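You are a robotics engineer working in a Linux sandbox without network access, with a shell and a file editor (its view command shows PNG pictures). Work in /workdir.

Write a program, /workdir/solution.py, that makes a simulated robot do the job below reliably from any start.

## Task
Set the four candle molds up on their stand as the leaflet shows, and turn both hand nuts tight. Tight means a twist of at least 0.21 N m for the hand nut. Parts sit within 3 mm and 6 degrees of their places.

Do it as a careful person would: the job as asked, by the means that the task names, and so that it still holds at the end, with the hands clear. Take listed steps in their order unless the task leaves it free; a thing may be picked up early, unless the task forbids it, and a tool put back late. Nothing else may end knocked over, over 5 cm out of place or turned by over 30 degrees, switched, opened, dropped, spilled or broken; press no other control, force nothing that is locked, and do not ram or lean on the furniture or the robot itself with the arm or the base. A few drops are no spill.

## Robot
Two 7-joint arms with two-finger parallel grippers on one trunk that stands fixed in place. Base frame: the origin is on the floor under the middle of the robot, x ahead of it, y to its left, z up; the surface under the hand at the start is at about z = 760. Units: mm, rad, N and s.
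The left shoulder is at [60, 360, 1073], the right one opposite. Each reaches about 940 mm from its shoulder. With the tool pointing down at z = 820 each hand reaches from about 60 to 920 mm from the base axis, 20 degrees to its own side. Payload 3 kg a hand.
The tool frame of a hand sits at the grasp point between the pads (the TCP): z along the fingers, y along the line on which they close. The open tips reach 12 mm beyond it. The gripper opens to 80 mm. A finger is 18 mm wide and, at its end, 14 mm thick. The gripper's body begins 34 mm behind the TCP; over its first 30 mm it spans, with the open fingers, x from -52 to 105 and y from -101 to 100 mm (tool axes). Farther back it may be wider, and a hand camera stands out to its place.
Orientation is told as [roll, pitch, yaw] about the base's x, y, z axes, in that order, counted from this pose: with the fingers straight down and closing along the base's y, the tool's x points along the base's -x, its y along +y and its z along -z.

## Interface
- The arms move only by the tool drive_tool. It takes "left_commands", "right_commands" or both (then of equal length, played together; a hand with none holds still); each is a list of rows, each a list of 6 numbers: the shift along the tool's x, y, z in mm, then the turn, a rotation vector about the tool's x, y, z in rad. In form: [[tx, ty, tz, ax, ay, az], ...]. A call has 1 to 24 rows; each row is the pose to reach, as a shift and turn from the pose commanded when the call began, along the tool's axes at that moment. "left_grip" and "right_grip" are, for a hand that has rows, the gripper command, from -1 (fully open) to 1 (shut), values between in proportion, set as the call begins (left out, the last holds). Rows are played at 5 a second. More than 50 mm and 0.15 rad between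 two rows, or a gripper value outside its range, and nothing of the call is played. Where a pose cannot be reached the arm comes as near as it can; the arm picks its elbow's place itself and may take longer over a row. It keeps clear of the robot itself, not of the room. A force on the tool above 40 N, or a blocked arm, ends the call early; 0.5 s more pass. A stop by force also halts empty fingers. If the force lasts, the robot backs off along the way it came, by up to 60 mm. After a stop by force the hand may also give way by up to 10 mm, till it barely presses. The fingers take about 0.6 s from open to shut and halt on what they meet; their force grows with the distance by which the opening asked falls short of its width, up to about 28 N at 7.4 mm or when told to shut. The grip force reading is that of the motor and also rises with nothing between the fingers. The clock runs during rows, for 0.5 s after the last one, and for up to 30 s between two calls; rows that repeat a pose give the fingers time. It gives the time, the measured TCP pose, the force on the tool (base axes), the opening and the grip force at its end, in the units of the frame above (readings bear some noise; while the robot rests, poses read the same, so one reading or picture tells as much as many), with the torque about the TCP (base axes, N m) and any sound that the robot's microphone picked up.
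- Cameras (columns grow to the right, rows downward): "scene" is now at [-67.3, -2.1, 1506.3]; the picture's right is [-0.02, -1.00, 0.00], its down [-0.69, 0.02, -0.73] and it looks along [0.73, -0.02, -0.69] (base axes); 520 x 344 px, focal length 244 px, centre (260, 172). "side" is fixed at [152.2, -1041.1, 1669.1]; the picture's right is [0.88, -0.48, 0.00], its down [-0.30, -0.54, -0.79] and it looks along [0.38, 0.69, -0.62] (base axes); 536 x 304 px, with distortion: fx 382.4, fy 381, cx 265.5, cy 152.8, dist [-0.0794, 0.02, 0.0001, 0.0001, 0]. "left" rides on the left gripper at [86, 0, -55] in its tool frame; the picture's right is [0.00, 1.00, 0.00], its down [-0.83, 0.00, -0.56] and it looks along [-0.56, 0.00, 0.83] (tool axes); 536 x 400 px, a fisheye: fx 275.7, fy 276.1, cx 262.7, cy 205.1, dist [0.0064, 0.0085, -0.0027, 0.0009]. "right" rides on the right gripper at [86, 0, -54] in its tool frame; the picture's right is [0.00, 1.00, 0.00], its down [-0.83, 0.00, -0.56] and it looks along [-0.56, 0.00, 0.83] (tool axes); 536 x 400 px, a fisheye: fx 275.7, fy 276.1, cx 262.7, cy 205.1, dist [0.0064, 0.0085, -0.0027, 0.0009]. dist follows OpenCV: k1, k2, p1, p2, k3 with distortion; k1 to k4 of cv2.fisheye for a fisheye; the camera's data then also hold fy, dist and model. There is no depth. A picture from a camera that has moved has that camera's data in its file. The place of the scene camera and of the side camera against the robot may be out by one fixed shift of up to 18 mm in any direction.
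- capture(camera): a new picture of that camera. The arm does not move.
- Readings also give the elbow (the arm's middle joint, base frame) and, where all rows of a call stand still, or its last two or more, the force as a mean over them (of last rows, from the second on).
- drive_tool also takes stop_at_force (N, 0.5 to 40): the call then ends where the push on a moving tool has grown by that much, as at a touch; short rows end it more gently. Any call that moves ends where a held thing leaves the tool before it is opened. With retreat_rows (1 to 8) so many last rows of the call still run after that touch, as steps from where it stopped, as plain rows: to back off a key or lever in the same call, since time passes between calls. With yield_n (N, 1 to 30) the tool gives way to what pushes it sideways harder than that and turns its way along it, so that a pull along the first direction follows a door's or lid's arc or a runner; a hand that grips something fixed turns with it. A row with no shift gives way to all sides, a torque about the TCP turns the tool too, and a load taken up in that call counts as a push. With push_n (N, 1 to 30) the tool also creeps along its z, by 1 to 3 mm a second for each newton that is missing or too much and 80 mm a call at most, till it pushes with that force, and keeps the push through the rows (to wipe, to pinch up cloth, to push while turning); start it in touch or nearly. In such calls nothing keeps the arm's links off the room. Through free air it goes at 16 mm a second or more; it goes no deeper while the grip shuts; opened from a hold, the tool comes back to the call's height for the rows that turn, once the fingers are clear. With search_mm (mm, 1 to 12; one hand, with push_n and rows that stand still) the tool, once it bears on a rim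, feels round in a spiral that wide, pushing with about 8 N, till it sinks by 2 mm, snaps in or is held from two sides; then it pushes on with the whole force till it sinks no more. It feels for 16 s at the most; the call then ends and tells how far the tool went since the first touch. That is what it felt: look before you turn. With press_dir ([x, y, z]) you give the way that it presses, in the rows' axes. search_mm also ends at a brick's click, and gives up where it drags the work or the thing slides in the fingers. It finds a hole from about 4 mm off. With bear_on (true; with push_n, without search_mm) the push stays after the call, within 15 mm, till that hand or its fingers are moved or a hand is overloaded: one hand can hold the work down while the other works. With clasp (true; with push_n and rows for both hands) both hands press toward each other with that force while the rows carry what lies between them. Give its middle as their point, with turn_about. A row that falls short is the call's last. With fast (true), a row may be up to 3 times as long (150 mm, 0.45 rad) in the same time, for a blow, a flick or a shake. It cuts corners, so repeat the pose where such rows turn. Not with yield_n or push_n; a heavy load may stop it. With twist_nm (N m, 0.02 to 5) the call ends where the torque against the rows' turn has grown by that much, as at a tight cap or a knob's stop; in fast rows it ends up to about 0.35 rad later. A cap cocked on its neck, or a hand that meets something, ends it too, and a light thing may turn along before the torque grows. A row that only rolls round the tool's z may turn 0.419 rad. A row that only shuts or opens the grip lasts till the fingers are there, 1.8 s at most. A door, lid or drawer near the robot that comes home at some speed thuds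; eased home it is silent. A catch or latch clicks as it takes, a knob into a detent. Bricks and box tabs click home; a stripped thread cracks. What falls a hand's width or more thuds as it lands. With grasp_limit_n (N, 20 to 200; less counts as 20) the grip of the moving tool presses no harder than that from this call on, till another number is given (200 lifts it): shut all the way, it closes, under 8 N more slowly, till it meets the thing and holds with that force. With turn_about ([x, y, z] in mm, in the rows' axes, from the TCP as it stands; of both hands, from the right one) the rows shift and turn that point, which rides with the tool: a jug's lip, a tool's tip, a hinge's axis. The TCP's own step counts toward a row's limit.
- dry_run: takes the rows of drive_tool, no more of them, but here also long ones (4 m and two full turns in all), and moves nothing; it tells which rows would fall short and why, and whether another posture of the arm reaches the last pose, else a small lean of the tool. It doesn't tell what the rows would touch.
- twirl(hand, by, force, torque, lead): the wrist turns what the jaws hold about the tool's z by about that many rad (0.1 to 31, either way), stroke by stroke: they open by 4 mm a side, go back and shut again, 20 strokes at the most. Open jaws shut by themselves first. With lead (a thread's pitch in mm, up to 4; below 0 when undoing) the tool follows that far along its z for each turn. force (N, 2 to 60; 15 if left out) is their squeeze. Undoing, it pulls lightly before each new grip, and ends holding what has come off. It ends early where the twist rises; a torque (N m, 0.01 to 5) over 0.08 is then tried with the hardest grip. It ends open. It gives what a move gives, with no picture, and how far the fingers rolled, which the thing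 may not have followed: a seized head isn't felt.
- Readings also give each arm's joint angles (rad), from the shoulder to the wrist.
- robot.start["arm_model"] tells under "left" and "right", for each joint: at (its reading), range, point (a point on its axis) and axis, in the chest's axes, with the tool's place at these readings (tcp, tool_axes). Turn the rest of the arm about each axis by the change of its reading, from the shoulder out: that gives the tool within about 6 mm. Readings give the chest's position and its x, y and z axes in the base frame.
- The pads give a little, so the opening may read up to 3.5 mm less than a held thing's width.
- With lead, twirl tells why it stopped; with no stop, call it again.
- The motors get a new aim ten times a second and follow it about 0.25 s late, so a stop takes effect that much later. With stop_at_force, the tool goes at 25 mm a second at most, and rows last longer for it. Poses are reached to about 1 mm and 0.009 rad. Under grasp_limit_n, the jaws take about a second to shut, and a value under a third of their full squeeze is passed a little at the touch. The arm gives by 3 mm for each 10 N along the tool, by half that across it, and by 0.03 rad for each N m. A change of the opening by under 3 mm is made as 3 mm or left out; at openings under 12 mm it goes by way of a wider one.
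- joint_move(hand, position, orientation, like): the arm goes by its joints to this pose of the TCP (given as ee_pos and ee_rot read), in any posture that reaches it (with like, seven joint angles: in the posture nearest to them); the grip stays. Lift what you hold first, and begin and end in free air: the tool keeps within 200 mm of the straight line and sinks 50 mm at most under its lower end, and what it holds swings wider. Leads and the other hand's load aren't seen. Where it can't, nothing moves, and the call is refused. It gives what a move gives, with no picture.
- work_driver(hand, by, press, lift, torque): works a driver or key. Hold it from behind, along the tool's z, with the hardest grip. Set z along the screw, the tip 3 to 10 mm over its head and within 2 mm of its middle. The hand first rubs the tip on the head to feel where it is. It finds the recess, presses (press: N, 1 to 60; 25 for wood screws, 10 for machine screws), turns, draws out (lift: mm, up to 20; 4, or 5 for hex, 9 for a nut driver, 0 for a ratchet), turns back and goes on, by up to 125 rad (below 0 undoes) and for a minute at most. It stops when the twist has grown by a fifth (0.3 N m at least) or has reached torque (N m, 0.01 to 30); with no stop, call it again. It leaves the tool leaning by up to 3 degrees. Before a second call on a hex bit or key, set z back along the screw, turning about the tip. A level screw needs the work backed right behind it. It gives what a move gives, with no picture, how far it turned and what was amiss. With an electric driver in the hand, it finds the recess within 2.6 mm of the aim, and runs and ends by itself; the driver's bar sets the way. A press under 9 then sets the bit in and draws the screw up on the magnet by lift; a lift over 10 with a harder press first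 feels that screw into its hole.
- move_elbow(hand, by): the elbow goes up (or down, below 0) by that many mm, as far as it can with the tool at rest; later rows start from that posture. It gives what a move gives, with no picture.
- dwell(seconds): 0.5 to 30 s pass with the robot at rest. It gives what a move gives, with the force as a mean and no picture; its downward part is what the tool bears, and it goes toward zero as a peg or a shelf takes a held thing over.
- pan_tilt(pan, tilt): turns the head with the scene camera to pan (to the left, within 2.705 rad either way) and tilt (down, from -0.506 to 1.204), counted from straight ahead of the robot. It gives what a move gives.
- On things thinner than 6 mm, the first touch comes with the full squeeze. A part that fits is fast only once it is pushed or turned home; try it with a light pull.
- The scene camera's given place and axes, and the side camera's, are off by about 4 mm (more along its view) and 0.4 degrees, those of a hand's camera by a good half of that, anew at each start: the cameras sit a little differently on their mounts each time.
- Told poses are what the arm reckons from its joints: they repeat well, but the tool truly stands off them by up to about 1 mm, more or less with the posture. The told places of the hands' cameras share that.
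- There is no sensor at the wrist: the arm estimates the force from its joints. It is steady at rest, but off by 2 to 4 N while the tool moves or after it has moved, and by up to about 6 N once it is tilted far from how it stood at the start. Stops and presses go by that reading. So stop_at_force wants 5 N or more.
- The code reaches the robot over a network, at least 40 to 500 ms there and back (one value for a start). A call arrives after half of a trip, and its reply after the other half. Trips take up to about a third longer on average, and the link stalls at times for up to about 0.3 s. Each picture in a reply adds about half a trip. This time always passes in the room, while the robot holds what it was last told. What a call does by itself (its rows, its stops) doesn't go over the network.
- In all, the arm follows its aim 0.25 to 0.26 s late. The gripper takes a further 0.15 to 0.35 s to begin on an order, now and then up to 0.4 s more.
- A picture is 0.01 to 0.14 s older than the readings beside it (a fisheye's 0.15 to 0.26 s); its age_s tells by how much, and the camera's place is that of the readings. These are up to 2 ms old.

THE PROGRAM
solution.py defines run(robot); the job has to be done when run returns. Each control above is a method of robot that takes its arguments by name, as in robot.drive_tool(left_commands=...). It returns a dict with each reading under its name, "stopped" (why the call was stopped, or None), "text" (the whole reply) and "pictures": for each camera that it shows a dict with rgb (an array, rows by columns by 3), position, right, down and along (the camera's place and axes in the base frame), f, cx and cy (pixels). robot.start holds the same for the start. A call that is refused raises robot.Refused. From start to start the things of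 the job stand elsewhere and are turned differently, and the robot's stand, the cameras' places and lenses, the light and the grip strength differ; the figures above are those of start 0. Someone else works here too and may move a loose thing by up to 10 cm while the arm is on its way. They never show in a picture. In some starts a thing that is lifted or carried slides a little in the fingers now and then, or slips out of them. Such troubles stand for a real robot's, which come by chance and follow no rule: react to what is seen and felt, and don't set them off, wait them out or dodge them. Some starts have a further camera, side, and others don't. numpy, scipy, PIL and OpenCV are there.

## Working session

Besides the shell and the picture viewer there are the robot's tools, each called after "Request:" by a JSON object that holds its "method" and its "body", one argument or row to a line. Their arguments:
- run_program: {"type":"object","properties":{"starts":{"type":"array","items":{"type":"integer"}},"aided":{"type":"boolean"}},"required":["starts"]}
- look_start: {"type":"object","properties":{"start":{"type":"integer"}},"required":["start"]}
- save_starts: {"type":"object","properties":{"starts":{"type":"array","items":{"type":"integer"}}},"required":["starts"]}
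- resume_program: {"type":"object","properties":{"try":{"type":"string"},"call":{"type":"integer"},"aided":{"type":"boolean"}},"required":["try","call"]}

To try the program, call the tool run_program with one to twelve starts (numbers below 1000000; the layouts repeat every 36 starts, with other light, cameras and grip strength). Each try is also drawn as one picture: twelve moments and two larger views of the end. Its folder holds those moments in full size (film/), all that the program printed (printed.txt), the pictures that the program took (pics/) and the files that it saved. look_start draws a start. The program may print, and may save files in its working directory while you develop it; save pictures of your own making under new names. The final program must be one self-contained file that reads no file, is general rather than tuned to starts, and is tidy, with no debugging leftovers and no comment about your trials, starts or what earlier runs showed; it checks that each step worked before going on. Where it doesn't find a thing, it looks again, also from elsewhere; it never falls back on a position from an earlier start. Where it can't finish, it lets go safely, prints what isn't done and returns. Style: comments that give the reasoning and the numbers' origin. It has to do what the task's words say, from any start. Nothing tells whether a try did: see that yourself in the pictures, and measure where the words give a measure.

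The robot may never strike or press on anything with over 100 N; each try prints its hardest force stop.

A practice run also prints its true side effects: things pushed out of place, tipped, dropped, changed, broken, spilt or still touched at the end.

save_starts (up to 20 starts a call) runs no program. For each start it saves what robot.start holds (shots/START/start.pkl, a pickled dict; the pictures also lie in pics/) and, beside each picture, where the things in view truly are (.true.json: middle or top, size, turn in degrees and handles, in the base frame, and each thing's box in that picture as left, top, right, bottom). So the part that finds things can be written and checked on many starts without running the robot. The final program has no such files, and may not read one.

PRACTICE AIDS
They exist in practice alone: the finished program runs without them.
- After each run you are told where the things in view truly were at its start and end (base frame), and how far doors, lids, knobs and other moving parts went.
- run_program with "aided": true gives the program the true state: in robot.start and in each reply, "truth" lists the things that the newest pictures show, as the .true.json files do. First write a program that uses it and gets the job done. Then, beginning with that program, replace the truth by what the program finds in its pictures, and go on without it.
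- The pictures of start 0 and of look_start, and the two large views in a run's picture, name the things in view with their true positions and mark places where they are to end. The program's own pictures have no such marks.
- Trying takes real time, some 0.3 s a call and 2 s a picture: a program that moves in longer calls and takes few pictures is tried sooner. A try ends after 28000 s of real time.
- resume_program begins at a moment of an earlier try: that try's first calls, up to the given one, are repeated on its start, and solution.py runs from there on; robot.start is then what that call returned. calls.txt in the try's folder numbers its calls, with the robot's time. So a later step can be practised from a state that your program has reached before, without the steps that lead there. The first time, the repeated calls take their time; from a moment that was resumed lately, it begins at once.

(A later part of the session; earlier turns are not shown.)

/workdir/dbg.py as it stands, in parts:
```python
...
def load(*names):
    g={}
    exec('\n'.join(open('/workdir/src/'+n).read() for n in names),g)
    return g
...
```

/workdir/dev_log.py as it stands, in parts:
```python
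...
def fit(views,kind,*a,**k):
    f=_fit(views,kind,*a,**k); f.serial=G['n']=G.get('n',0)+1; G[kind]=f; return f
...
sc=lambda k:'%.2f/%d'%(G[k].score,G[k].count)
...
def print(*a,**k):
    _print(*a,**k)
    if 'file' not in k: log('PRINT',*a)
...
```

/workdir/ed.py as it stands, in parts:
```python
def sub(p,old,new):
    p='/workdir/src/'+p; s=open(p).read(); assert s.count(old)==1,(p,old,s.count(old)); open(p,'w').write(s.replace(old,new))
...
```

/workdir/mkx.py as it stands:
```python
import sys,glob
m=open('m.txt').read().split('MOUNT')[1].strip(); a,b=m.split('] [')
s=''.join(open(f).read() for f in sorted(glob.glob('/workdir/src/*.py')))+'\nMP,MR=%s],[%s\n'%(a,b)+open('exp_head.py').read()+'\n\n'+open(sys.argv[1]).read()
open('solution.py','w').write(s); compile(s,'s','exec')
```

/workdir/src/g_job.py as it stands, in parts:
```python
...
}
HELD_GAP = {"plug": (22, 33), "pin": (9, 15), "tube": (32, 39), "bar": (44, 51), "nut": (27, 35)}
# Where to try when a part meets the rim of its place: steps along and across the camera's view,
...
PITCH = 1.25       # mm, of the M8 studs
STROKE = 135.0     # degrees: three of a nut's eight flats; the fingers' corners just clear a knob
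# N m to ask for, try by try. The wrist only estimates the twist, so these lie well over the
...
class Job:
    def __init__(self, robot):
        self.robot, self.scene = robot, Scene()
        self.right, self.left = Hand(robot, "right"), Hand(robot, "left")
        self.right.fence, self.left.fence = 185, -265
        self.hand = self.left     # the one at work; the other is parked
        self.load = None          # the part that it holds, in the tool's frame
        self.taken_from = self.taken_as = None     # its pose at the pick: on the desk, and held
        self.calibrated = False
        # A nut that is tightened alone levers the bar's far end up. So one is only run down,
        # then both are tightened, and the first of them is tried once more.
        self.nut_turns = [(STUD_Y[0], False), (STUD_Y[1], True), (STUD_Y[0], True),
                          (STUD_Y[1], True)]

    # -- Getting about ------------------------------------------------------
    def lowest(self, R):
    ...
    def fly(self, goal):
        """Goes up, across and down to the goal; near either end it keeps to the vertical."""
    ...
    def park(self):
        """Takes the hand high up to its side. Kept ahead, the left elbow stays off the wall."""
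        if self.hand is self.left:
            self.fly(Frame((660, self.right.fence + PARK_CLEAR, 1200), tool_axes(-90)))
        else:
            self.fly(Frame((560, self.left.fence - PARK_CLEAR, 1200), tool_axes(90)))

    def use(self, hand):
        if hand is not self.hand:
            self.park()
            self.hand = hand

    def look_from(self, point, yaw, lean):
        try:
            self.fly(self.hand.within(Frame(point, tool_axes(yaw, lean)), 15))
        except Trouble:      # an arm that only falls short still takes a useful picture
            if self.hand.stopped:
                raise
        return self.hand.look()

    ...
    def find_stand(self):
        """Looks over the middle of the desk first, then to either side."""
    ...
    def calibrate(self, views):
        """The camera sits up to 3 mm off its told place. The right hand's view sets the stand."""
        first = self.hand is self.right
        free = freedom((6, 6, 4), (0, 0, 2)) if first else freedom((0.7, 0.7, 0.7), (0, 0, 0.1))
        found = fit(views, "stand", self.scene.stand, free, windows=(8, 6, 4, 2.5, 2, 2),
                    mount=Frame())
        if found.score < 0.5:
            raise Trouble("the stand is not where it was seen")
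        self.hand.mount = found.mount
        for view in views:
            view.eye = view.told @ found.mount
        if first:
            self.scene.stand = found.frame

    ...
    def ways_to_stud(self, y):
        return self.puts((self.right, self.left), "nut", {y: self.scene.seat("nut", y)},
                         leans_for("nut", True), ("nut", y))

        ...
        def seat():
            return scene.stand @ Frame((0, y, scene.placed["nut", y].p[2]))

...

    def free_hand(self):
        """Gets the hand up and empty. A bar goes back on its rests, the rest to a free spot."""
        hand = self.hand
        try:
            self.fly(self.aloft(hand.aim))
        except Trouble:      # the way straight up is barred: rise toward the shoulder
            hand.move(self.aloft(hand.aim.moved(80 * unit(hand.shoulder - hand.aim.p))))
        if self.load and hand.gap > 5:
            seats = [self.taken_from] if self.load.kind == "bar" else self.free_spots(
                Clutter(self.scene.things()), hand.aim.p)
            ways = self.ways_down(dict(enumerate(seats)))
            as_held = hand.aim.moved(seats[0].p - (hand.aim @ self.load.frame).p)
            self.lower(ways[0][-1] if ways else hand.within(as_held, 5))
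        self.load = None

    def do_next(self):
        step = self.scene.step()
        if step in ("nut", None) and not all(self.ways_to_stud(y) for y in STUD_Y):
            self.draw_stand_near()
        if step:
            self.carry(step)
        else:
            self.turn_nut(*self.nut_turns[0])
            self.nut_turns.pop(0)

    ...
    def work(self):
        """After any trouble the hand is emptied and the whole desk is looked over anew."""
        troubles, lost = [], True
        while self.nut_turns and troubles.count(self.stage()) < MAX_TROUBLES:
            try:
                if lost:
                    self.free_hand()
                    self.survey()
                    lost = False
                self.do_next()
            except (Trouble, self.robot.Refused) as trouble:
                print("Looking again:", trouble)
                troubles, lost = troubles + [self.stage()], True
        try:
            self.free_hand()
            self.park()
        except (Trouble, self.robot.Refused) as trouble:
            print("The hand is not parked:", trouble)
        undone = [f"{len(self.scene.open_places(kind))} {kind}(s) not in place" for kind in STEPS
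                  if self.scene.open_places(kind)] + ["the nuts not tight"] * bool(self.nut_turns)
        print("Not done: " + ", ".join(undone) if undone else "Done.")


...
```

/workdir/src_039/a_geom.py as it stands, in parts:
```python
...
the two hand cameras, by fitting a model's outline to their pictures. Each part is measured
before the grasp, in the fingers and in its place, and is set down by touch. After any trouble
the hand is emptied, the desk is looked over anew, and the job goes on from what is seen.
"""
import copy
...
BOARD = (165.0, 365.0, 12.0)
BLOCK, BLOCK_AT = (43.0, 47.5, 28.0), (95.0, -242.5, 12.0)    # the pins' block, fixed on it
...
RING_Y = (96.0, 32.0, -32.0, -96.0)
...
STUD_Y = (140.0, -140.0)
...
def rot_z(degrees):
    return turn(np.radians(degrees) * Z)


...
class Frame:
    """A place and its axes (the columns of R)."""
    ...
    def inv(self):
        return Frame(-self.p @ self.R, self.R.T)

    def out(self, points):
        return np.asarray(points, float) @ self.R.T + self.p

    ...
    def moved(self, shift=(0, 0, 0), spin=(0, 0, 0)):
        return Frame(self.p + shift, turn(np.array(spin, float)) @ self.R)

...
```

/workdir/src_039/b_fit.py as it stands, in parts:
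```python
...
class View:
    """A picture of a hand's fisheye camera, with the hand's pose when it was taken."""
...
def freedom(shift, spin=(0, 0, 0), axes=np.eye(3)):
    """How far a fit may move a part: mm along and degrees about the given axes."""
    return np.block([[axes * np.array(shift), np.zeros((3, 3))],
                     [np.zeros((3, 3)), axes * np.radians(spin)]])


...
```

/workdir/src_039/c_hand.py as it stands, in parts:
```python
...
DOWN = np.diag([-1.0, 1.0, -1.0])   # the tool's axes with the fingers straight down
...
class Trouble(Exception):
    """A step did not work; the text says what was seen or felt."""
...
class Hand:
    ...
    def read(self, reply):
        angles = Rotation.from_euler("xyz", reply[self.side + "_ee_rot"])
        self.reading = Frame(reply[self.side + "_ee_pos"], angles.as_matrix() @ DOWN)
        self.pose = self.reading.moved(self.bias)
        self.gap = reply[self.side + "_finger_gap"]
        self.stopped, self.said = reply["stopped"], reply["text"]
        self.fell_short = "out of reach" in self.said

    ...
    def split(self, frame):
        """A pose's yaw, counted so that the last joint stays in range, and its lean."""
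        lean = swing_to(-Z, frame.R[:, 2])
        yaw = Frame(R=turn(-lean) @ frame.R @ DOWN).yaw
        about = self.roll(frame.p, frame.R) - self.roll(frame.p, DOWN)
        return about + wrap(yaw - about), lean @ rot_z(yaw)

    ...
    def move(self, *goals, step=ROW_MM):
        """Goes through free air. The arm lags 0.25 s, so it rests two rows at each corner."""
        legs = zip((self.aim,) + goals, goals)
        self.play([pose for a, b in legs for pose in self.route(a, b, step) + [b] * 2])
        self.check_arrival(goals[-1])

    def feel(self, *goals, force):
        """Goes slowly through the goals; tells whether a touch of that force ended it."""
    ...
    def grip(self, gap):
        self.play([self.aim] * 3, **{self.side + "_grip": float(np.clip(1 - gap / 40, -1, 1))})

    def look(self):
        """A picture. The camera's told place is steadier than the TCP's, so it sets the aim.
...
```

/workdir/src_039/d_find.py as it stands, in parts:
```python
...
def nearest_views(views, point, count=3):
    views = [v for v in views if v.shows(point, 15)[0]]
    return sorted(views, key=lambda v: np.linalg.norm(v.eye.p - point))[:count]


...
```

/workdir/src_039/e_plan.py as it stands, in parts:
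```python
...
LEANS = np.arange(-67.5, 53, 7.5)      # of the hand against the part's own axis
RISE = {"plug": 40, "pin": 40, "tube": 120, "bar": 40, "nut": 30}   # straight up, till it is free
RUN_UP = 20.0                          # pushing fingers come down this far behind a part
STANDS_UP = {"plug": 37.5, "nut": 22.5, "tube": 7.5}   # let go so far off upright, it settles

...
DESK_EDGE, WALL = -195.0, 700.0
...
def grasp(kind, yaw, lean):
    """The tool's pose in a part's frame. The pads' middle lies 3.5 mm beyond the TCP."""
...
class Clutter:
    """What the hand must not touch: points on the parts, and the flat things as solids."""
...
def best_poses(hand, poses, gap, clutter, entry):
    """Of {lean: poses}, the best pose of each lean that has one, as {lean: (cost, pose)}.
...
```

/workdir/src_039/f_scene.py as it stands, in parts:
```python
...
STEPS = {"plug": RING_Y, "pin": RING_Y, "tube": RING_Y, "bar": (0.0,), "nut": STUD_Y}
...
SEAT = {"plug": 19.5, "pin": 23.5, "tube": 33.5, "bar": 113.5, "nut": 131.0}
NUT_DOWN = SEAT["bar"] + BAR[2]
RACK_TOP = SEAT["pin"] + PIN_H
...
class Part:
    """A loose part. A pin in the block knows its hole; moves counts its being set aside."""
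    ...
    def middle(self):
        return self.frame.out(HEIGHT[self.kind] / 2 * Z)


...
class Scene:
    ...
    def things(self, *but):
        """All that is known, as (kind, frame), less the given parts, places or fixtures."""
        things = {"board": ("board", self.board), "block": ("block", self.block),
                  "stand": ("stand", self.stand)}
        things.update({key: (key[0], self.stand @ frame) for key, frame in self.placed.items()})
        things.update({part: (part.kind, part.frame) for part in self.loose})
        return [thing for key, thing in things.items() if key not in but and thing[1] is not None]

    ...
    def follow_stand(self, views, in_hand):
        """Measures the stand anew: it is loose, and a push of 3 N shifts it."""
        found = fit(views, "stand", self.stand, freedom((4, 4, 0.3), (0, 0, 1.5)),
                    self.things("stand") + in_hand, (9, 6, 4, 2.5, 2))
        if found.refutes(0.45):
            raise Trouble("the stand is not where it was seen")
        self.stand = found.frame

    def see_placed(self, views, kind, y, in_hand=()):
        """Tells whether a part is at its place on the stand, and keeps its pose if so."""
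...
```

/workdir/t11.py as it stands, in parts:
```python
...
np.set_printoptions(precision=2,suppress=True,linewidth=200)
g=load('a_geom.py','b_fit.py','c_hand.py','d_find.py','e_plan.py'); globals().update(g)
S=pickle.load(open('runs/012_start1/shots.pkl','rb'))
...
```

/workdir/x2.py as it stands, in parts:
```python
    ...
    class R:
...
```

Request:
{"method": "resume_program", "body": {
  "try": "037_start261",
  "call": 404
}}

```text
start 261: the program ran to its end; ended at 1127 s after 53 calls; force stops 0; side effects: none; picture: runs/039_start261/film.png
truly, at the start (base frame, mm): mold plug middle [720.0, 105.0, 784.0], turned -90.0 degrees; wick pin middle [860.0, -323.0, 837.0], turned -90.0 degrees; mold tube middle [865.0, 105.0, 812.0], turned -90.0 degrees; mold plug middle [720.0, 180.0, 784.0], turned -90.0 degrees; wick pin middle [858.0, -378.0, 837.0], turned -90.0 degrees; mold tube middle [863.0, 223.0, 812.0], turned -143.0 degrees; mold plug middle [665.0, 151.0, 784.0], turned 93.0 degrees; wick pin middle [812.0, -323.0, 837.0], turned -90.0 degrees; mold tube middle [795.0, 105.0, 812.0], turned -90.0 degrees; mold plug middle [597.0, 201.0, 784.0], turned 28.0 degrees; wick pin middle [811.0, -378.0, 837.0], turned -90.0 degrees; mold tube middle [780.0, 168.0, 812.0], turned 57.0 degrees; clamp bar middle [670.0, -110.0, 789.0], turned -90.0 degrees; hand nut middle [581.0, -150.0, 780.0], turned 11.0 degrees; hand nut middle [700.0, -395.0, 780.0], turned -90.0 degrees; blue project board middle [740.0, -110.0, 780.0], turned -90.0 degrees
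truly, at the end (base frame, mm): mold plug middle [801.0, -77.0, 805.0], turned -131.0 degrees; wick pin middle [801.0, -16.0, 857.0], turned -51.0 degrees; mold tube middle [800.0, -207.0, 846.0], turned 119.0 degrees; mold plug middle [801.0, -14.0, 804.0], turned -60.0 degrees; wick pin middle [803.0, -79.0, 857.0], turned -59.0 degrees; mold tube middle [800.0, -14.0, 846.0], turned 157.0 degrees; mold plug middle [800.0, -207.0, 804.0], turned -57.0 degrees; wick pin middle [800.0, -140.0, 857.0], turned -67.0 degrees; mold tube middle [802.0, -141.0, 846.0], turned -80.0 degrees; mold plug middle [801.0, -141.0, 804.0], turned -67.0 degrees; wick pin middle [800.0, -205.0, 857.0], turned -59.0 degrees; mold tube middle [802.0, -78.0, 846.0], turned 166.0 degrees; clamp bar middle [800.0, -110.0, 891.0], turned -90.0 degrees; hand nut middle [800.0, -250.0, 904.0], turned -29.0 degrees; hand nut middle [801.0, 30.0, 905.0], turned 93.0 degrees; mold stand middle [800.0, -110.0, 841.0], turned -90.0 degrees
before stand [ 800.5 -110.8  772.4] nut z 131.3 tube [ 0.2 -0.6 -0. ] 1.0 knob [-0.9 -4.8] 0.96
  t 899 yaw 158 -> 23 2.356 2 None [ 798.4 -250.8  921.4] 48.3 -0.23
  t 912 yaw 158 -> 23 2.356 2 None [ 798.8 -250.4  920.9] 48.3 -0.23
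  t 925 yaw 158 -> 23 2.356 2 None [ 798.7 -250.6  921. ] 48.3 -0.23
  t 938 yaw 158 -> 23 2.356 2 None [ 798.7 -250.5  919.7] 48.3 -0.23
  t 952 yaw 158 -> 23 2.356 2 None [ 799.  -250.3  919.7] 48.3 -0.23
  t 965 yaw 158 -> 23 2.356 2 None [ 799.6 -250.8  919.3] 48.3 -0.23
  t 978 yaw 158 -> 23 2.356 2 None [ 799.4 -250.3  919.5] 48.3 -0.23
  t 992 yaw 157 -> 22 2.356 2 None [ 799.  -250.4  918.4] 48.3 -0.22
  t 1004 yaw 158 -> 23 2.356 2 None [ 798.6 -251.   918. ] 48.3 -0.23
  t 1018 yaw 158 -> 23 2.356 2 None [ 799.4 -250.6  917.4] 48.3 -0.23
  t 1031 yaw 158 -> 23 2.356 2 None [ 798.7 -250.4  916.5] 48.3 -0.23
  t 1044 yaw 158 -> 22 2.356 2 None [ 798.3 -251.2  916.7] 48.3 -0.23
  t 1057 yaw 158 -> 23 2.356 2 None [ 799.1 -250.5  916.3] 48.3 -0.23
  t 1070 yaw 158 -> 23 2.356 2 None [ 799.3 -250.2  915.6] 48.3 -0.23
  t 1084 yaw 158 -> 22 2.356 2 None [ 799.  -250.4  914.5] 48.3 -0.23
  t 1097 yaw 158 -> 23 2.356 2 None [ 799.5 -250.5  914.7] 47.9 -0.23
  t 1115 yaw 158 -> 128 0.367 2 the twist at the wrist rose to the torque asked for [ 800.3 -250.7  914.3] 48.3 -1.95
end stand [ 800.9 -111.   772.3] nut z 123.7 tube [ 0.1 -0.6 -0. ] 0.95 knob [-0.3  4.4] 0.76
```

```bash
cd /workdir && cp -r src src_039 && sed -n '125,165p' src/e_plan.py && python3 - <<'E'
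import pickle,glob
f=sorted(glob.glob('shots/*/start.pkl'))[0]; s=pickle.load(open(f,'rb'))
for h in ('left','right'):
    m=s['arm_model'][h]; print(h,[j['range'] for j in (m['joints'] if isinstance(m,dict) and 'joints' in m else m)][-1] if True else '')
print(open(glob.glob(f[:-9]+'pics/*.true.json')[0]).read()[:600] if glob.glob(f[:-9]+'pics/*.true.json') else glob.glob(f[:-9]+'*'))
E
```

```text
def ways_to_take(hand, kind, frame, clutter, leans):
    """A tipped part or a dropped bar lies low, and may have to be held nearer to the fingertips."""
    ways = {}
    for lift in (0, 3, 6, 8) if frame.tilt > 10 or kind == "bar" else (0,):
        poses = {lean: [(frame @ grasp(kind, yaw, lean)).moved(lift * Z)
                        for yaw in grasp_yaws(kind)] for lean in leans}
        found = best_poses(hand, poses, WIDTH[kind] + OPEN_BY, clutter, RISE[kind])
        for lean, (cost, pose) in found.items():
            if lean not in ways or cost + 2 * lift < ways[lean][0]:
                ways[lean] = (cost + 2 * lift, pose)
    return ways


def ways_to_put(hand, kind, frame, clutter, leans):
    """A nut, being round on its stud, may go down at any turn."""
    yaws = grasp_yaws("plug" if kind == "nut" else kind)
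    poses = {lean: [frame @ grasp(kind, yaw, lean) for yaw in yaws] for lean in leans}
    return best_poses(hand, poses, WIDTH[kind] + OPEN_BY, clutter, RISE[kind])


def ways_to_push(hand, kind, frame, heading, clutter):
    """Yields (cost, start, shift), ever farther, for shut fingers that push a part along."""
    way, skin = rot_z(heading) @ X, part_skin(kind, frame, 5.0)
    foot = np.r_[skin.mean(0)[:2], skin[:, 2].min()]
    behind = foot + (((skin - foot) @ way).min() - RUN_UP - 15) * way    # a finger is 15 mm thick
    axes = [tool_axes(heading + yaw, lean)
            for yaw in range(0, 360, 90) for lean in (-40, -20, 0, 20)]
    starts = [Frame(behind + (4 - (hand_skin(0) @ R[2]).min()) * Z, R) for R in axes]
    costs = dict.fromkeys(range(len(starts)), 0.0)
    for far in range(0, 260, 20):
        poses = {i: [starts[i].moved(far * way)] for i in costs}
        found = best_poses(hand, poses, 0, clutter, 40)
        costs = {i: max(costs[i], found[i][0]) for i in found}
        if not costs or not clutter.leaves_room(skin + max(0, far - RUN_UP) * way):
            return
        best = min(costs, key=costs.get)
        yield costs[best], starts[best], far * wayTraceback (most recent call last):
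  File "<stdin>", line 4, in <module>
TypeError: string indices must be integers, not 'str'
```

```bash
cd /workdir && sed -n '1,60p' src/b_fit.py | head -5 >/dev/null; grep -n "^def \|^class " src/b_fit.py src/d_find.py; sed -n '/^def freedom/,$p' src/b_fit.py
```

```text
src/b_fit.py:6:class View:
src/b_fit.py:56:def circle(r, z, mix, y=0.0, n=40):
src/b_fit.py:63:def line(a, b, out, mix, step):
src/b_fit.py:69:def limbs(eye, r, z0, z1, mix, step, y=0.0):
src/b_fit.py:78:def skyline(rim, eye, up):
src/b_fit.py:86:def drum(eye, r, z0, z1, mix, n):
src/b_fit.py:91:def prism(eye, corners, z0, z1, mix, step):
src/b_fit.py:104:def rectangle(size):
src/b_fit.py:108:def outline(kind, eye):
src/b_fit.py:160:def visible_edges(view, kind, frame, others):
src/b_fit.py:178:def match_edges(view, edges, window):
src/b_fit.py:207:class Fit:
src/b_fit.py:219:def freedom(shift, spin=(0, 0, 0), axes=np.eye(3)):
src/b_fit.py:225:def fit(views, kind, frame, free, others=(), windows=(7, 4, 2.5, 2), pivot=None, mount=None):
src/b_fit.py:275:def rod_contrast(view, frame):
src/d_find.py:26:def stencil(shape, yaw):
src/d_find.py:40:def spots(views, sign, floor, count, allowed=True):
src/d_find.py:73:def nearest_views(views, point, count=3):
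src/d_find.py:78:def resting_poses(sign, spot, tipped):
src/d_find.py:102:def best_pose(views, kind, starts, others):
def freedom(shift, spin=(0, 0, 0), axes=np.eye(3)):
    """How far a fit may move a part: mm along and degrees about the given axes."""
    return np.block([[axes * np.array(shift), np.zeros((3, 3))],
                     [np.zeros((3, 3)), axes * np.radians(spin)]])


def fit(views, kind, frame, free, others=(), windows=(7, 4, 2.5, 2), pivot=None, mount=None):
    """Moves a part's model till its outline lies on the edges in the pictures.

    With a mount given, the camera's seat on the hand is fitted too. Each picture
    may then also be off a little by itself, since the arm's pose is only reckoned.
    """
    pivot = Z * (HEIGHT[kind] / 2 if pivot is None else pivot)
    calibrating = mount is not None
    seat = freedom((3, 3, 3), (0.4, 0.4, 0.4))
    jitter = freedom((0.2, 0.2, 0.2), (0.04, 0.04, 0.04))
    size = 6 + calibrating * 6 * (1 + len(views))
    total, score, count = np.zeros(size), 0.0, 0
    start, views = frame, [copy.copy(v) for v in views]
    for window in windows:
        rows, offsets, sures = [], [], []
        for i, view in enumerate(views):
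            edges = visible_edges(view, kind, frame, others)
            if len(edges) == 0:
                continue
            offset, sure, gain = match_edges(view, edges, window)
            row = np.zeros((len(edges), size))
            row[:, :6] = np.hstack([gain, np.cross(edges[:, :3] - frame.out(pivot), gain)]) @ free
            if calibrating:
                lever = np.cross(edges[:, :3] - view.eye.p, gain)
                camera = -np.hstack([gain @ view.eye.R, lever @ view.eye.R])
                row[:, 6:12], row[:, 12 + 6 * i:18 + 6 * i] = camera @ seat, camera @ jitter
            rows.append(row), offsets.append(offset), sures.append(sure)
        if not rows:
            return Fit(start, 0.0, 0, mount)
        rows, offset, sure = np.vstack(rows), np.hstack(offsets), np.hstack(sures)
        step = np.zeros(size)
        for scale in np.geomspace(window, max(0.5, window / 4), 5):
            weight = sure / (1 + ((offset - rows @ step) / scale) ** 2) ** 2
            step = np.linalg.solve(rows.T @ (rows * weight[:, None]) + np.eye(size),
                                   rows.T @ (offset * weight) - total)
        total += step
        change = free @ total[:6]
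        frame = start.moved(spin=change[3:])
        frame.p = start.out(pivot) + change[:3] - frame.R @ pivot
        score = float(np.mean((np.abs(offset - rows @ step) < 1.2) & (sure > 0.15)))
        count = len(offset)
        if calibrating:
            change = seat @ total[6:12]
            fitted = mount @ Frame(change[:3], turn(change[3:]))
            for i, view in enumerate(views):
                own = jitter @ total[12 + 6 * i:18 + 6 * i]
                view.eye = view.told @ fitted @ Frame(own[:3], turn(own[3:]))
    return Fit(frame, score, count, fitted if calibrating else None)


def rod_contrast(view, frame):
    """How well both sides of a pin's rod lie on edges. It mirrors the room, so one may mislead."""
    rows = limbs(frame.into(view.eye.p), ROD_R, 10, KNOB_FOOT, ANY, 2.0)
    inner, outer = view.sample(view.project(frame.out(
        [rows[:, :3] + d * rows[:, 6:9] for d in (-0.6, 0.6)])))
    return np.sqrt(np.linalg.norm(inner - outer, axis=-1)).reshape(2, -1).min(0).sum()
```

```bash
cd /workdir && for d in runs/03[2-5]_*; do echo $d $(ls $d/pics | wc -l); cat $d/printed.txt | cut -c1-130; done; python3 - <<'E'
import pickle,glob
s=pickle.load(open(sorted(glob.glob('shots/*/start.pkl'))[0],'rb'))
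print(str(s['arm_model']['right'])[-520:])
E
```

```text
runs/032_start245 22
stand [ 796.8 -157.7  771.5] 1.34 0.88
96.0 plug [-0.31 -0.09 -0.1 ] pin foot/middle 0.43 2.2 [ 2.13 -0.54] tilt 2.32 score 0.85/209
32.0 plug [-0.08  0.19 -0.03] pin foot/middle 0.58 3.12 [2.06 2.35] tilt 3.08 score 0.86/224
-32.0 plug [-0.29  0.26 -0.07] pin foot/middle 0.4 2.97 [2.26 1.93] tilt 2.91 score 0.92/234
-96.0 plug [-0.53  0.   -0.08] pin foot/middle 0.32 2.27 [0.49 2.22] tilt 2.37 score 0.97/233
runs/033_start245 34
stand [ 796.8 -157.6  771.3] 1.38 0.91
nut 140.0 [-0.27 -0.19  0.37] 0.75
nut -140.0 [-0.28  0.22  0.77] 0.75
96.0 plug [-0.48 -0.18] middle [ 1.84 -0.77] 2.00; by the nuts 2.12; tilt 2.21 score 0.79
32.0 plug [-0.21  0.29] middle [1.88 2.24] 2.93; by the nuts 3.04; tilt 2.72 score 0.83
-32.0 plug [-0.05 -0.08] middle [2.28 1.55] 2.76; by the nuts 2.87; tilt 2.72 score 0.71
-96.0 plug [ 0.02 -0.05] middle [0.26 2.02] 2.03; by the nuts 1.97; tilt 2.21 score 0.76
runs/034_start241 34
stand [798.9 -60.5 773.2] 0.19 0.91
nut 140.0 [0.21 0.05 0.24] 0.72
nut -140.0 [-0.36  0.22  0.39] 0.82
96.0 plug [-0.05 -0.07] middle [-1.23 -1.69] 2.09; by the nuts 2.17; tilt 2.39 score 0.86
32.0 plug [ 0.13 -0.1 ] middle [-1.6   0.73] 1.76; by the nuts 1.73; tilt 2.02 score 0.83
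-32.0 plug [0.03 0.33] middle [-0.08  3.17] 3.17; by the nuts 3.08; tilt 2.69 score 0.79
-96.0 plug [ 0.04 -0.07] middle [2.2 2. ] 2.98; by the nuts 3.02; tilt 2.89 score 0.84
runs/035_start238 34
stand [ 793.6 -158.3  770.7] 1.46 0.9
nut 140.0 [ 0.25 -0.11  0.82] 0.79
nut -140.0 [-0.02  0.33  0.51] 0.88
96.0 plug [0.04 0.25] middle [ 0.56 -2.14] 2.21; by the nuts 2.16; tilt 2.27 score 0.86
32.0 plug [-0.21  0.27] middle [ 1.04 -1.88] 2.14; by the nuts 2.14; tilt 2.39 score 0.83
-32.0 plug [-0.02 -0.27] middle [-1.61 -2.07] 2.62; by the nuts 2.73; tilt 2.24 score 0.78
-96.0 plug [-0.28  0.12] middle [1.38 2.36] 2.74; by the nuts 2.60; tilt 2.72 score 0.84
, -360.0, 0.0], [60.0, -360.0, 0.0], [70.7, -359.1, 315.8], [152.9, -352.4, 313.0], [536.3, -321.5, 233.7], [536.3, -321.5, 233.7], [624.1, -314.4, 126.8]], 'axis': [[0.0, 0.0, 1.0], [-0.0883, 0.9961, 0.0], [0.0339, 0.003, 0.9994], [-0.0805, 0.9968, -0.0003], [0.9122, 0.0736, -0.4031], [-0.0805, 0.9968, -0.0003], [0.0002, -0.0003, -1.0]], 'slides': [False, False, False, False, False, False, False], 'tcp': [624.1, -314.4, 26.8], 'tool_axes': [[-1.0, 0.0009, -0.0002], [0.0009, 1.0, -0.0003], [0.0002, -0.0003, -1.0]]}
```

```bash
cd /workdir && python3 - <<'E'
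from ed import *
sub('e_plan.py','''def ways_to_push(hand''','''def ways_to_tip(hand, seat, heading, clutter):
    """Poses from which one closing pad tips a pin over, by how far they miss that heading.

    The jaws stand 6.5 mm off the pin's place, so the knob ends 3 mm past it and falls on.
    """
    poses = {aside: [Frame(seat.p + rot_z(heading + aside) @ (6.5, 0, 3))
                     @ grasp("pin", heading + aside + side, lean)
                     for side in (90, -90) for lean in LEANS] for aside in range(-45, 46, 15)}
    return best_poses(hand, poses, TIP_GAPS[0], clutter, RISE["pin"])


def ways_to_push(hand''')
sub('e_plan.py','''STANDS_UP = {''','''TIP_GAPS = (44.0, 20.0)                # jaws that tip a pin over: round its knob, and after
STANDS_UP = {''')
sub('g_job.py','''HELD_GAP = {''','''# The right hand passes along the finished rack once for each (shift across it, yaw, lean).
PIN_VIEWS = ((-40, 0, 0), (-10, 70, 0), (0, 150, -20), (-20, -50, 0))
HELD_GAP = {''')
sub('g_job.py','''                          (STUD_Y[1], True)]
''','''                          (STUD_Y[1], True)]
        self.stray_pins = list(RING_Y)      # those not yet measured to be within their limit
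''')
sub('g_job.py','''        found = fit(views, "stand", self.scene.stand, free, windows=(8, 6, 4, 2.5, 2, 2),
                    mount=Frame())
''','''        found = fit(views, "stand", self.scene.stand, free, self.scene.things("stand"),
                    (8, 6, 4, 2.5, 2, 2), mount=Frame())
''')
sub('g_job.py','''    def free_hand(self):''','''    def see_pins(self):
        """Measures how far each pin's middle lies off its place, in the stand's axes."""
        scene, off = self.scene, {}
        self.use(self.right)
        self.hand.grip(80)
        views = [self.look_from(scene.stand.out((x, y * (-1) ** i, RACK_TOP + 40)), *turned)
                 for i, (x, *turned) in enumerate(PIN_VIEWS) for y in (-110, 0, 110)]
        self.calibrate(views)
        for y in RING_Y:
            near = nearest_views(views, scene.stand.out((0, y, RACK_TOP)), 8)
            scene.see_placed(near, "plug", y)
            if not scene.see_placed(near, "pin", y):
                raise Trouble("a pin is not seen in its place")
            off[y] = Part("pin", scene.placed["pin", y]).middle[:2] - (0, y)
        return off

    def tip_over(self, y, way):
        """Tips a pin so that it leans that way across the stand."""
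        scene, clutter = self.scene, Clutter(self.scene.things(("pin", y)))
        heading = scene.stand.yaw + np.degrees(np.arctan2(way[1], way[0]))
        ways = [(cost + 0.3 * abs(aside), hand, scene.stand.inv() @ pose)
                for hand in (self.right, self.left) for aside, (cost, pose) in
                ways_to_tip(hand, scene.seat("pin", y), heading, clutter).items()]
        if not ways:
            raise Trouble("no hand reaches a pin that leans too far")
        _, hand, pose = min(ways, key=lambda way: way[0])
        self.use(hand)
        self.fly((scene.stand @ pose).moved(RISE["pin"] * Z))
        hand.grip(TIP_GAPS[0])
        scene.follow_stand([hand.look()], [])
        if hand.feel((scene.stand @ pose).moved(20 * Z), scene.stand @ pose, force=8):
            raise Trouble("the fingers met something on the way to a pin")
        hand.grip(TIP_GAPS[1])
        hand.move(hand.aim.moved(RISE["pin"] * Z), step=15)

    def settle_pins(self):
        """A pin leans by 2.3 mm at its middle, and flops about while the nuts are turned.

        Where its plug's play adds to that, it is tipped to the other side. The first limit
        leaves room for the 0.3 mm that the measurement may be out; the last is the task's.
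        """
        for limit in (2.6, 2.7, 2.8, 3.0):
            off = self.see_pins()
            self.stray_pins = [y for y in RING_Y if np.linalg.norm(off[y]) > limit]
            if not self.stray_pins:
                return
            for y in self.stray_pins:
                self.tip_over(y, -off[y])
        raise Trouble("a pin still leans too far")

    def free_hand(self):''')
sub('g_job.py','''        if step in ("nut", None) and not all(self.ways_to_stud(y) for y in STUD_Y):
''','''        if not self.nut_turns:
            return self.settle_pins()
        if step in ("nut", None) and not all(self.ways_to_stud(y) for y in STUD_Y):
''')
sub('g_job.py','while self.nut_turns and troubles','while self.stray_pins and troubles')
sub('g_job.py','''        print("Not done: "''','''        undone += [f"{len(self.stray_pins)} pin(s) not seen within 3 mm"] * bool(self.stray_pins)
        print("Not done: "''')
E
cat > x3.py <<'E'
def run(robot):
    j = Job(robot); j.hand = j.right; sc = j.scene
    for kind in STEPS:
        for y in STEPS[kind]:
            sc.placed[kind, y] = Frame((0, y, NUT_DOWN if kind == "nut" else SEAT[kind]))
    j.hand.grip(80); j.find_stand()
    sc.board = Frame((740, round((sc.stand.p[1] + 160) / 50) * 50 - 160, 760)); sc.block = sc.board @ Frame(BLOCK_AT)
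    j.right.fence = sc.board.p[1] + BOARD[1] + 10; j.left.wall = sc.board.p[1] + WALL
    see, tip = j.see_pins, j.tip_over
    def see_pins():
        off = see(); print("t", "stand", sc.stand.p.round(1), " ".join("%s %.2f" % (o.round(1), np.linalg.norm(o)) for o in off.values())); return off
    def tip_over(y, way):
        tip(y, way); R = j.hand.aim.R
        print("  tipped", y, j.hand.side, "closing", R[:, 1].round(2), "z", R[:, 2].round(2), "gap", j.hand.gap)
    j.see_pins, j.tip_over = see_pins, tip_over
    j.settle_pins()
    if ALL:
        off = j.see_pins()
        for y in RING_Y: j.tip_over(y, -off[y])
        j.settle_pins()
    j.park()
ALL = True
E
python3 mkx.py x3.py; tail -1 runs/031_start241/calls.txt; tail -1 runs/037_start282/calls.txt; grep -n "stray\|nut_turns" dev_log.py | cut -c1-160
```

```text
496 1362.0 s drive_tool
395 1113.7 s drive_tool
67:    G.setdefault('states',{})[G['calls']]=plain(dict(hands=hs,scene=j.scene.__dict__,side=j.hand.side,turns=j.nut_turns))
96:    if STOP and j.scene.step()==STOP: j.nut_turns=[]; return
143:        j.scene.__dict__.update(s['scene']); j.hand=getattr(j,s['side']); j.calibrated=True; j.nut_turns=s.get('turns',j.nut_turns)
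147:        if not j.nut_turns and not j.scene.step(): measure_pins(j)
```

Request:
{"method": "resume_program", "body": {
  "try": "031_start241",
  "call": 496
}}

```text
start 241: the program ran to its end; ended at 1702 s after 191 calls; force stops 0; side effects: none; picture: runs/040_start241/film.png
truly, at the start (base frame, mm): mold plug middle [720.0, 155.0, 784.0], turned -90.0 degrees; wick pin middle [860.0, -273.0, 837.0], turned -90.0 degrees; mold tube middle [877.0, 218.0, 812.0], turned 79.0 degrees; mold plug middle [720.0, 230.0, 784.0], turned -90.0 degrees; wick pin middle [858.0, -328.0, 837.0], turned -90.0 degrees; mold tube middle [783.0, 194.0, 812.0], turned -24.0 degrees; mold plug middle [650.0, 193.0, 784.0], turned -105.0 degrees; wick pin middle [812.0, -273.0, 837.0], turned -90.0 degrees; mold tube middle [707.0, 303.0, 812.0], turned 67.0 degrees; mold plug middle [565.0, 230.0, 780.0], turned 172.0 degrees; wick pin middle [811.0, -328.0, 837.0], turned -90.0 degrees; mold tube middle [800.0, 266.0, 812.0], turned -175.0 degrees; clamp bar middle [670.0, -60.0, 789.0], turned -90.0 degrees; hand nut middle [733.0, -255.0, 780.0], turned -47.0 degrees; hand nut middle [703.0, -383.0, 780.0], turned 72.0 degrees; teal t-shirt middle [691.0, 589.0, 791.0], its own corners (two of the hem, then the upper outer ends) [[659.0, 578.0, 769.0], [685.0, 571.0, 761.0], [749.0, 503.0, 761.0], [664.0, 689.0, 762.0]], the middle of its top edge [735.0, 606.0, 762.0], 21% lying open
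truly, at the end (base frame, mm): mold plug middle [799.0, -91.0, 804.0], turned -149.0 degrees; wick pin middle [800.0, 37.0, 857.0], turned -43.0 degrees; mold tube middle [801.0, -156.0, 846.0], turned -65.0 degrees; mold plug middle [800.0, -156.0, 804.0], turned 179.0 degrees; wick pin middle [799.0, -93.0, 857.0], turned -83.0 degrees; mold tube middle [799.0, 36.0, 846.0], turned 177.0 degrees; mold plug middle [799.0, 36.0, 804.0], turned -125.0 degrees; wick pin middle [799.0, -158.0, 857.0], turned -72.0 degrees; mold tube middle [800.0, -92.0, 846.0], turned 47.0 degrees; mold plug middle [799.0, -29.0, 804.0], turned 3.0 degrees; wick pin middle [797.0, -28.0, 857.0], turned -4.0 degrees; mold tube middle [800.0, -29.0, 846.0], turned 95.0 degrees; clamp bar middle [798.0, -59.0, 891.0], turned -90.0 degrees; hand nut middle [798.0, 80.0, 904.0], turned -83.0 degrees; hand nut middle [799.0, -200.0, 904.0], turned 82.0 degrees; teal t-shirt middle [691.0, 589.0, 791.0], its own corners (two of the hem, then the upper outer ends) [[659.0, 578.0, 769.0], [685.0, 571.0, 761.0], [749.0, 503.0, 761.0], [664.0, 689.0, 762.0]], the middle of its top edge [735.0, 606.0, 762.0], 21% lying open
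t stand [798.9 -60.5 773.5] [-1.7 -1.8] 2.45 [-1.8  0.5] 1.84 [-0.3  3.2] 3.22 [2.5 2.1] 3.25
  tipped -32.0 right closing [ 0.1 -1.  -0. ] z [ 0.13  0.01 -0.99] gap 20.0
  tipped -96.0 right closing [-0.77 -0.64 -0.  ] z [-0. -0. -1.] gap 20.0
t stand [798.8 -60.6 774.4] [-1.5 -1.7] 2.29 [-1.7  0.6] 1.81 [ 0.8 -1.6] 1.79 [-0.8 -1.3] 1.50
t stand [798.9 -60.5 773.9] [-1.5 -2. ] 2.47 [-1.7  0.5] 1.82 [ 0.5 -1.4] 1.49 [-0.8 -1.3] 1.53
  tipped 96.0 left closing [ 0.8   0.61 -0.  ] z [ 0.08 -0.1  -0.99] gap 20.2
  tipped 32.0 right closing [-0.96  0.28 -0.  ] z [ 0.04  0.13 -0.99] gap 20.0
  tipped -32.0 right closing [ 0.33 -0.95 -0.  ] z [ 0.12  0.04 -0.99] gap 20.0
  tipped -96.0 right closing [-0.74 -0.67  0.  ] z [ 0.  0. -1.] gap 20.0
t stand [798.7 -60.5 774.9] [1.9 0.8] 2.01 [ 2.7 -0.8] 2.80 [-0.4  3. ] 2.98 [2.8 1.8] 3.29
  tipped 32.0 right closing [-0.96  0.29 -0.  ] z [ 0.04  0.12 -0.99] gap 20.0
  tipped -32.0 right closing [ 0.14 -0.99 -0.  ] z [ 0.13  0.02 -0.99] gap 20.0
  tipped -96.0 right closing [-0.84 -0.54 -0.  ] z [-0.  0. -1.] gap 20.0
t stand [798.8 -60.4 773.7] [1.7 0.9] 1.90 [-1.7  0.8] 1.87 [ 0.6 -1.5] 1.62 [-0.8 -1.4] 1.58
```

```bash
cd /workdir && cat > t49.py <<'E'
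from rv import *
np.set_printoptions(precision=2)
def loadv(d):
    V=[]
    for f in sorted((f for f in glob.glob(d+'/pics/*.png') if not os.path.basename(f).startswith('000')),key=lambda f:int(os.path.basename(f).split('_')[0])):
        p=json.load(open(f[:-4]+'.json')); p['rgb']=np.array(Image.open(f).convert('RGB'))
        if not ('right.png' in f or 'left.png' in f): continue
        eye=Frame(p['position'],np.array([p['right'],p['down'],p['along']]).T)
        tool=eye@Frame((86,0,-55),np.array([[0,1,0],[-.83,0,-.56],[-.56,0,.83]]).T).inv()
        v=View(p,tool,80,Frame()); v.name=os.path.basename(f)[:-4]; v.n=int(v.name.split('_')[0]); V.append(v)
    return V
if __name__=='__main__':
    cal=[v for v in loadv('runs/031_start241') if 'right' in v.name and v.n<22][:8]; print([v.name for v in cal])
    f=fit(cal,'stand',Frame((800,-60,772)),freedom((6,6,4),(0,0,2)),windows=(8,6,4,2.5,2,2),mount=Frame()); print(f.frame.p,f.score,f.mount.p)
    V=[v for v in loadv('runs/040_start241') if 'right' in v.name]; print(' '.join(str(v.n) for v in V))
    for v in V: v.eye=v.told@f.mount
    starts=[i for i,v in enumerate(V[:-11]) if abs(Frame(R=v.tool.R@DOWN).yaw)<3 and v.tool.p[1]<-160 and v.tool.p[2]<1000]
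    for i in starts:
        views=V[i:i+12]; sc=Scene(); sc.stand=Frame((798,-60,f.frame.p[2]))
        for kind in STEPS:
            for y in STEPS[kind]: sc.placed[kind,y]=Frame((0,y,NUT_DOWN if kind=='nut' else SEAT[kind]))
        sc.follow_stand(views,[]); out=[]
        for y in RING_Y:
            near=nearest_views(views,sc.stand.out((0,y,RACK_TOP)),8); sc.see_placed(near,'plug',y); ok=sc.see_placed(near,'pin',y)
            o=Part('pin',sc.placed['pin',y]).middle[:2]-(0,y); out.append('%s %.2f %s'%(o.round(1),np.linalg.norm(o),ok))
        print(sc.stand.p,' '.join(out))
E
python3 t49.py
```

```text
['006_right', '010_right', '013_right', '015_right', '018_right', '020_right']
[800.28 -60.56 773.39] 0.9909353110836424 [ 1.03  1.33 -1.25]
553 556 558 560 562 564 566 568 571 573 576 578 580 584 590 596 598 600 602 604 606 608 610 613 616 618 620 623 625 627 629 631 633 635 637 639 642 644 646 658 664 670 676 678 680 682 684 686 688 690 692 695 697 699 703 709 715 721 723 725 727 729 731 733 735 737 740 742 744
[798.9  -60.51 773.27] [-1.6 -1.8] 2.42 True [-1.8  0.5] 1.87 True [-0.1  3.3] 3.31 True [2.5 2. ] 3.21 True
[798.82 -60.53 773.28] [-1.8 -1.8] 2.55 True [-1.7  0.7] 1.82 True [ 0.2 -1.8] 1.77 True [-1.  -1.1] 1.50 True
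[798.97 -60.58 773.32] [-1.7 -1.9] 2.57 True [-2.1  0.4] 2.12 True [ 0.4 -1.4] 1.43 True [-0.8 -1.5] 1.71 True
[798.91 -60.57 773.23] [1.6 0.7] 1.80 True [ 2.6 -0.9] 2.73 True [-0.5  3.2] 3.27 True [2.5 1.8] 3.07 True
[798.86 -60.43 773.4 ] [1.7 0.8] 1.90 True [-1.9  0.7] 2.06 True [ 0.6 -1.5] 1.59 True [-0.9 -1.1] 1.45 True
```

```bash
cd /workdir && python3 - <<'E'
from ed import *
sub('g_job.py','''        found = fit(views, "stand", self.scene.stand, free, self.scene.things("stand"),
                    (8, 6, 4, 2.5, 2, 2), mount=Frame())
''','''        found = fit(views, "stand", self.scene.stand, free, windows=(8, 6, 4, 2.5, 2, 2),
                    mount=Frame())
''')
sub('g_job.py','''        self.calibrate(views)
        for y in RING_Y:''','''        scene.follow_stand(views, [])
        for y in RING_Y:''')
sub('g_job.py',"the fingers' corners just clear a knob","open fingers stay short of a pin's knob")
sub('g_job.py','"""Tips a pin so that it leans that way across the stand."""','"""Tips a pin by its knob so that it leans that way, told in the stand\'s axes."""')
sub('g_job.py','min(ways, key=lambda way: way[0])\n        self.use(hand)\n        self.fly((scene.stand @ pose)','min(ways, key=lambda found: found[0])\n        self.use(hand)\n        self.fly((scene.stand @ pose)')
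sub('a_geom.py','''before the grasp, in the fingers and in its place, and is set down by touch. After any trouble
the hand is emptied, the desk is looked over anew, and the job goes on from what is seen.
''','''before the grasp, in the fingers and in its place, and is set down by touch. At the end the pins
are measured once more, as they lean in their holes. After any trouble the hand is emptied, the
desk is looked over anew, and the job goes on from what is seen.
''')
E
python3 mk.py final && cp solution.py final_041.py && cp -r src src_041 && awk 'length>100' solution.py; diff final_037.py solution.py
```

```text
5,6c5,7
< before the grasp, in the fingers and in its place, and is set down by touch. After any trouble
< the hand is emptied, the desk is looked over anew, and the job goes on from what is seen.
---
> before the grasp, in the fingers and in its place, and is set down by touch. At the end the pins
> are measured once more, as they lean in their holes. After any trouble the hand is emptied, the
> desk is looked over anew, and the job goes on from what is seen.
746a748
> TIP_GAPS = (44.0, 20.0)                # jaws that tip a pin over: round its knob, and after
879a882,892
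> def ways_to_tip(hand, seat, heading, clutter):
>     """Poses from which one closing pad tips a pin over, by how far they miss that heading.
> 
>     The jaws stand 6.5 mm off the pin's place, so the knob ends 3 mm past it and falls on.
>     """
>     poses = {aside: [Frame(seat.p + rot_z(heading + aside) @ (6.5, 0, 3))
>                      @ grasp("pin", heading + aside + side, lean)
>                      for side in (90, -90) for lean in LEANS] for aside in range(-45, 46, 15)}
>     return best_poses(hand, poses, TIP_GAPS[0], clutter, RISE["pin"])
> 
> 
1113a1127,1128
> # The right hand passes along the finished rack once for each (shift across it, yaw, lean).
> PIN_VIEWS = ((-40, 0, 0), (-10, 70, 0), (0, 150, -20), (-20, -50, 0))
1119a1135
> STROKE = 135.0     # degrees: three of a nut's eight flats; open fingers stay short of a pin's knob
1147a1164
>         self.stray_pins = list(RING_Y)      # those not yet measured to be within their limit
1596,1602c1613,1629
<     def twirl(self, by, twist):
<         """Turns the nut between the fingers; tells whether the twist rose that high."""
<         hand = self.hand
<         while by > 1:
<             reply = self.robot.twirl(hand=hand.side, by=float(min(by, 31)), force=20, torque=twist,
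<                                      lead=PITCH)
<             hand.read(reply)
---
>     def twirl(self, pose, travel, twist):
>         """Turns the nut at this pose down by so many mm; tells whether the twist rose that high.
> 
>         Fingers that pass the next pin drag its knob and cock the plug under it. So they come
>         down across the rack, and each stroke swings from one side of the knob to the other.
>         """
>         hand, yaw = self.hand, (self.scene.stand.inv() @ pose @ Frame(R=DOWN)).yaw
>         across = min((pose @ Frame(R=rot_z(yaw + side)) for side in (90, -90)),
>                      key=lambda f: abs(hand.roll(f.p, f.R)))
>         hand.move(across.moved(RISE["nut"] * Z))
>         if hand.feel(across.moved(20 * Z), across, force=10):
>             raise Trouble("the fingers met something on the way to a nut")
>         lead = PITCH * STROKE / 360
>         for stroke in range(round(travel / lead)):
>             hand.move(across @ Frame(stroke * lead * Z, rot_z(-STROKE / 2)))
>             hand.read(self.robot.twirl(hand=hand.side, by=float(np.radians(STROKE)), force=20,
>                                        torque=twist, lead=PITCH))
1606d1632
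<             by -= max(reply["fingers rolled"], 1)
1667,1669c1693
<             if hand.feel((seat() @ grip).moved(20 * Z), seat() @ grip, force=10):
<                 raise Trouble("the fingers met something on the way to a nut")
<             done = self.twirl((over + (3 if tight else -1)) / PITCH * 2 * np.pi, twist)
---
>             done = self.twirl(seat() @ grip, over + (3 if tight else -1), twist)
1671a1696,1745
>     def see_pins(self):
>         """Measures how far each pin's middle lies off its place, in the stand's axes."""
>         scene, off = self.scene, {}
>         self.use(self.right)
>         self.hand.grip(80)
>         views = [self.look_from(scene.stand.out((x, y * (-1) ** i, RACK_TOP + 40)), *turned)
>                  for i, (x, *turned) in enumerate(PIN_VIEWS) for y in (-110, 0, 110)]
>         scene.follow_stand(views, [])
>         for y in RING_Y:
>             near = nearest_views(views, scene.stand.out((0, y, RACK_TOP)), 8)
>             scene.see_placed(near, "plug", y)
>             if not scene.see_placed(near, "pin", y):
>                 raise Trouble("a pin is not seen in its place")
>             off[y] = Part("pin", scene.placed["pin", y]).middle[:2] - (0, y)
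>         return off
> 
>     def tip_over(self, y, way):
>         """Tips a pin by its knob so that it leans that way, told in the stand's axes."""
>         scene, clutter = self.scene, Clutter(self.scene.things(("pin", y)))
>         heading = scene.stand.yaw + np.degrees(np.arctan2(way[1], way[0]))
>         ways = [(cost + 0.3 * abs(aside), hand, scene.stand.inv() @ pose)
>                 for hand in (self.right, self.left) for aside, (cost, pose) in
>                 ways_to_tip(hand, scene.seat("pin", y), heading, clutter).items()]
>         if not ways:
>             raise Trouble("no hand reaches a pin that leans too far")
>         _, hand, pose = min(ways, key=lambda found: found[0])
>         self.use(hand)
>         self.fly((scene.stand @ pose).moved(RISE["pin"] * Z))
>         hand.grip(TIP_GAPS[0])
>         scene.follow_stand([hand.look()], [])
>         if hand.feel((scene.stand @ pose).moved(20 * Z), scene.stand @ pose, force=8):
>             raise Trouble("the fingers met something on the way to a pin")
>         hand.grip(TIP_GAPS[1])
>         hand.move(hand.aim.moved(RISE["pin"] * Z), step=15)
> 
>     def settle_pins(self):
>         """A pin leans by 2.3 mm at its middle, and flops about while the nuts are turned.
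> 
>         Where its plug's play adds to that, it is tipped to the other side. The first limit
>         leaves room for the 0.3 mm that the measurement may be out; the last is the task's.
>         """
>         for limit in (2.6, 2.7, 2.8, 3.0):
>             off = self.see_pins()
>             self.stray_pins = [y for y in RING_Y if np.linalg.norm(off[y]) > limit]
>             if not self.stray_pins:
>                 return
>             for y in self.stray_pins:
>                 self.tip_over(y, -off[y])
>         raise Trouble("a pin still leans too far")
> 
1688a1763,1764
>         if not self.nut_turns:
>             return self.settle_pins()
1703c1779
<         while self.nut_turns and troubles.count(self.stage()) < MAX_TROUBLES:
---
>         while self.stray_pins and troubles.count(self.stage()) < MAX_TROUBLES:
1719a1796
>         undone += [f"{len(self.stray_pins)} pin(s) not seen within 3 mm"] * bool(self.stray_pins)
```

```bash
cd /workdir && python3 - <<'E'
from ed import *
sub('g_job.py',"open fingers stay short of a pin's knob","the fingers stop short of an upright pin")
E
python3 mk.py final && cp solution.py final_041.py && rm -r src_041 && cp -r src src_041 && awk 'length>100' solution.py | wc -l; md5sum solution.py
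```

```text
0
80128b500a3991ef2d1131aed211ff2a  solution.py
```

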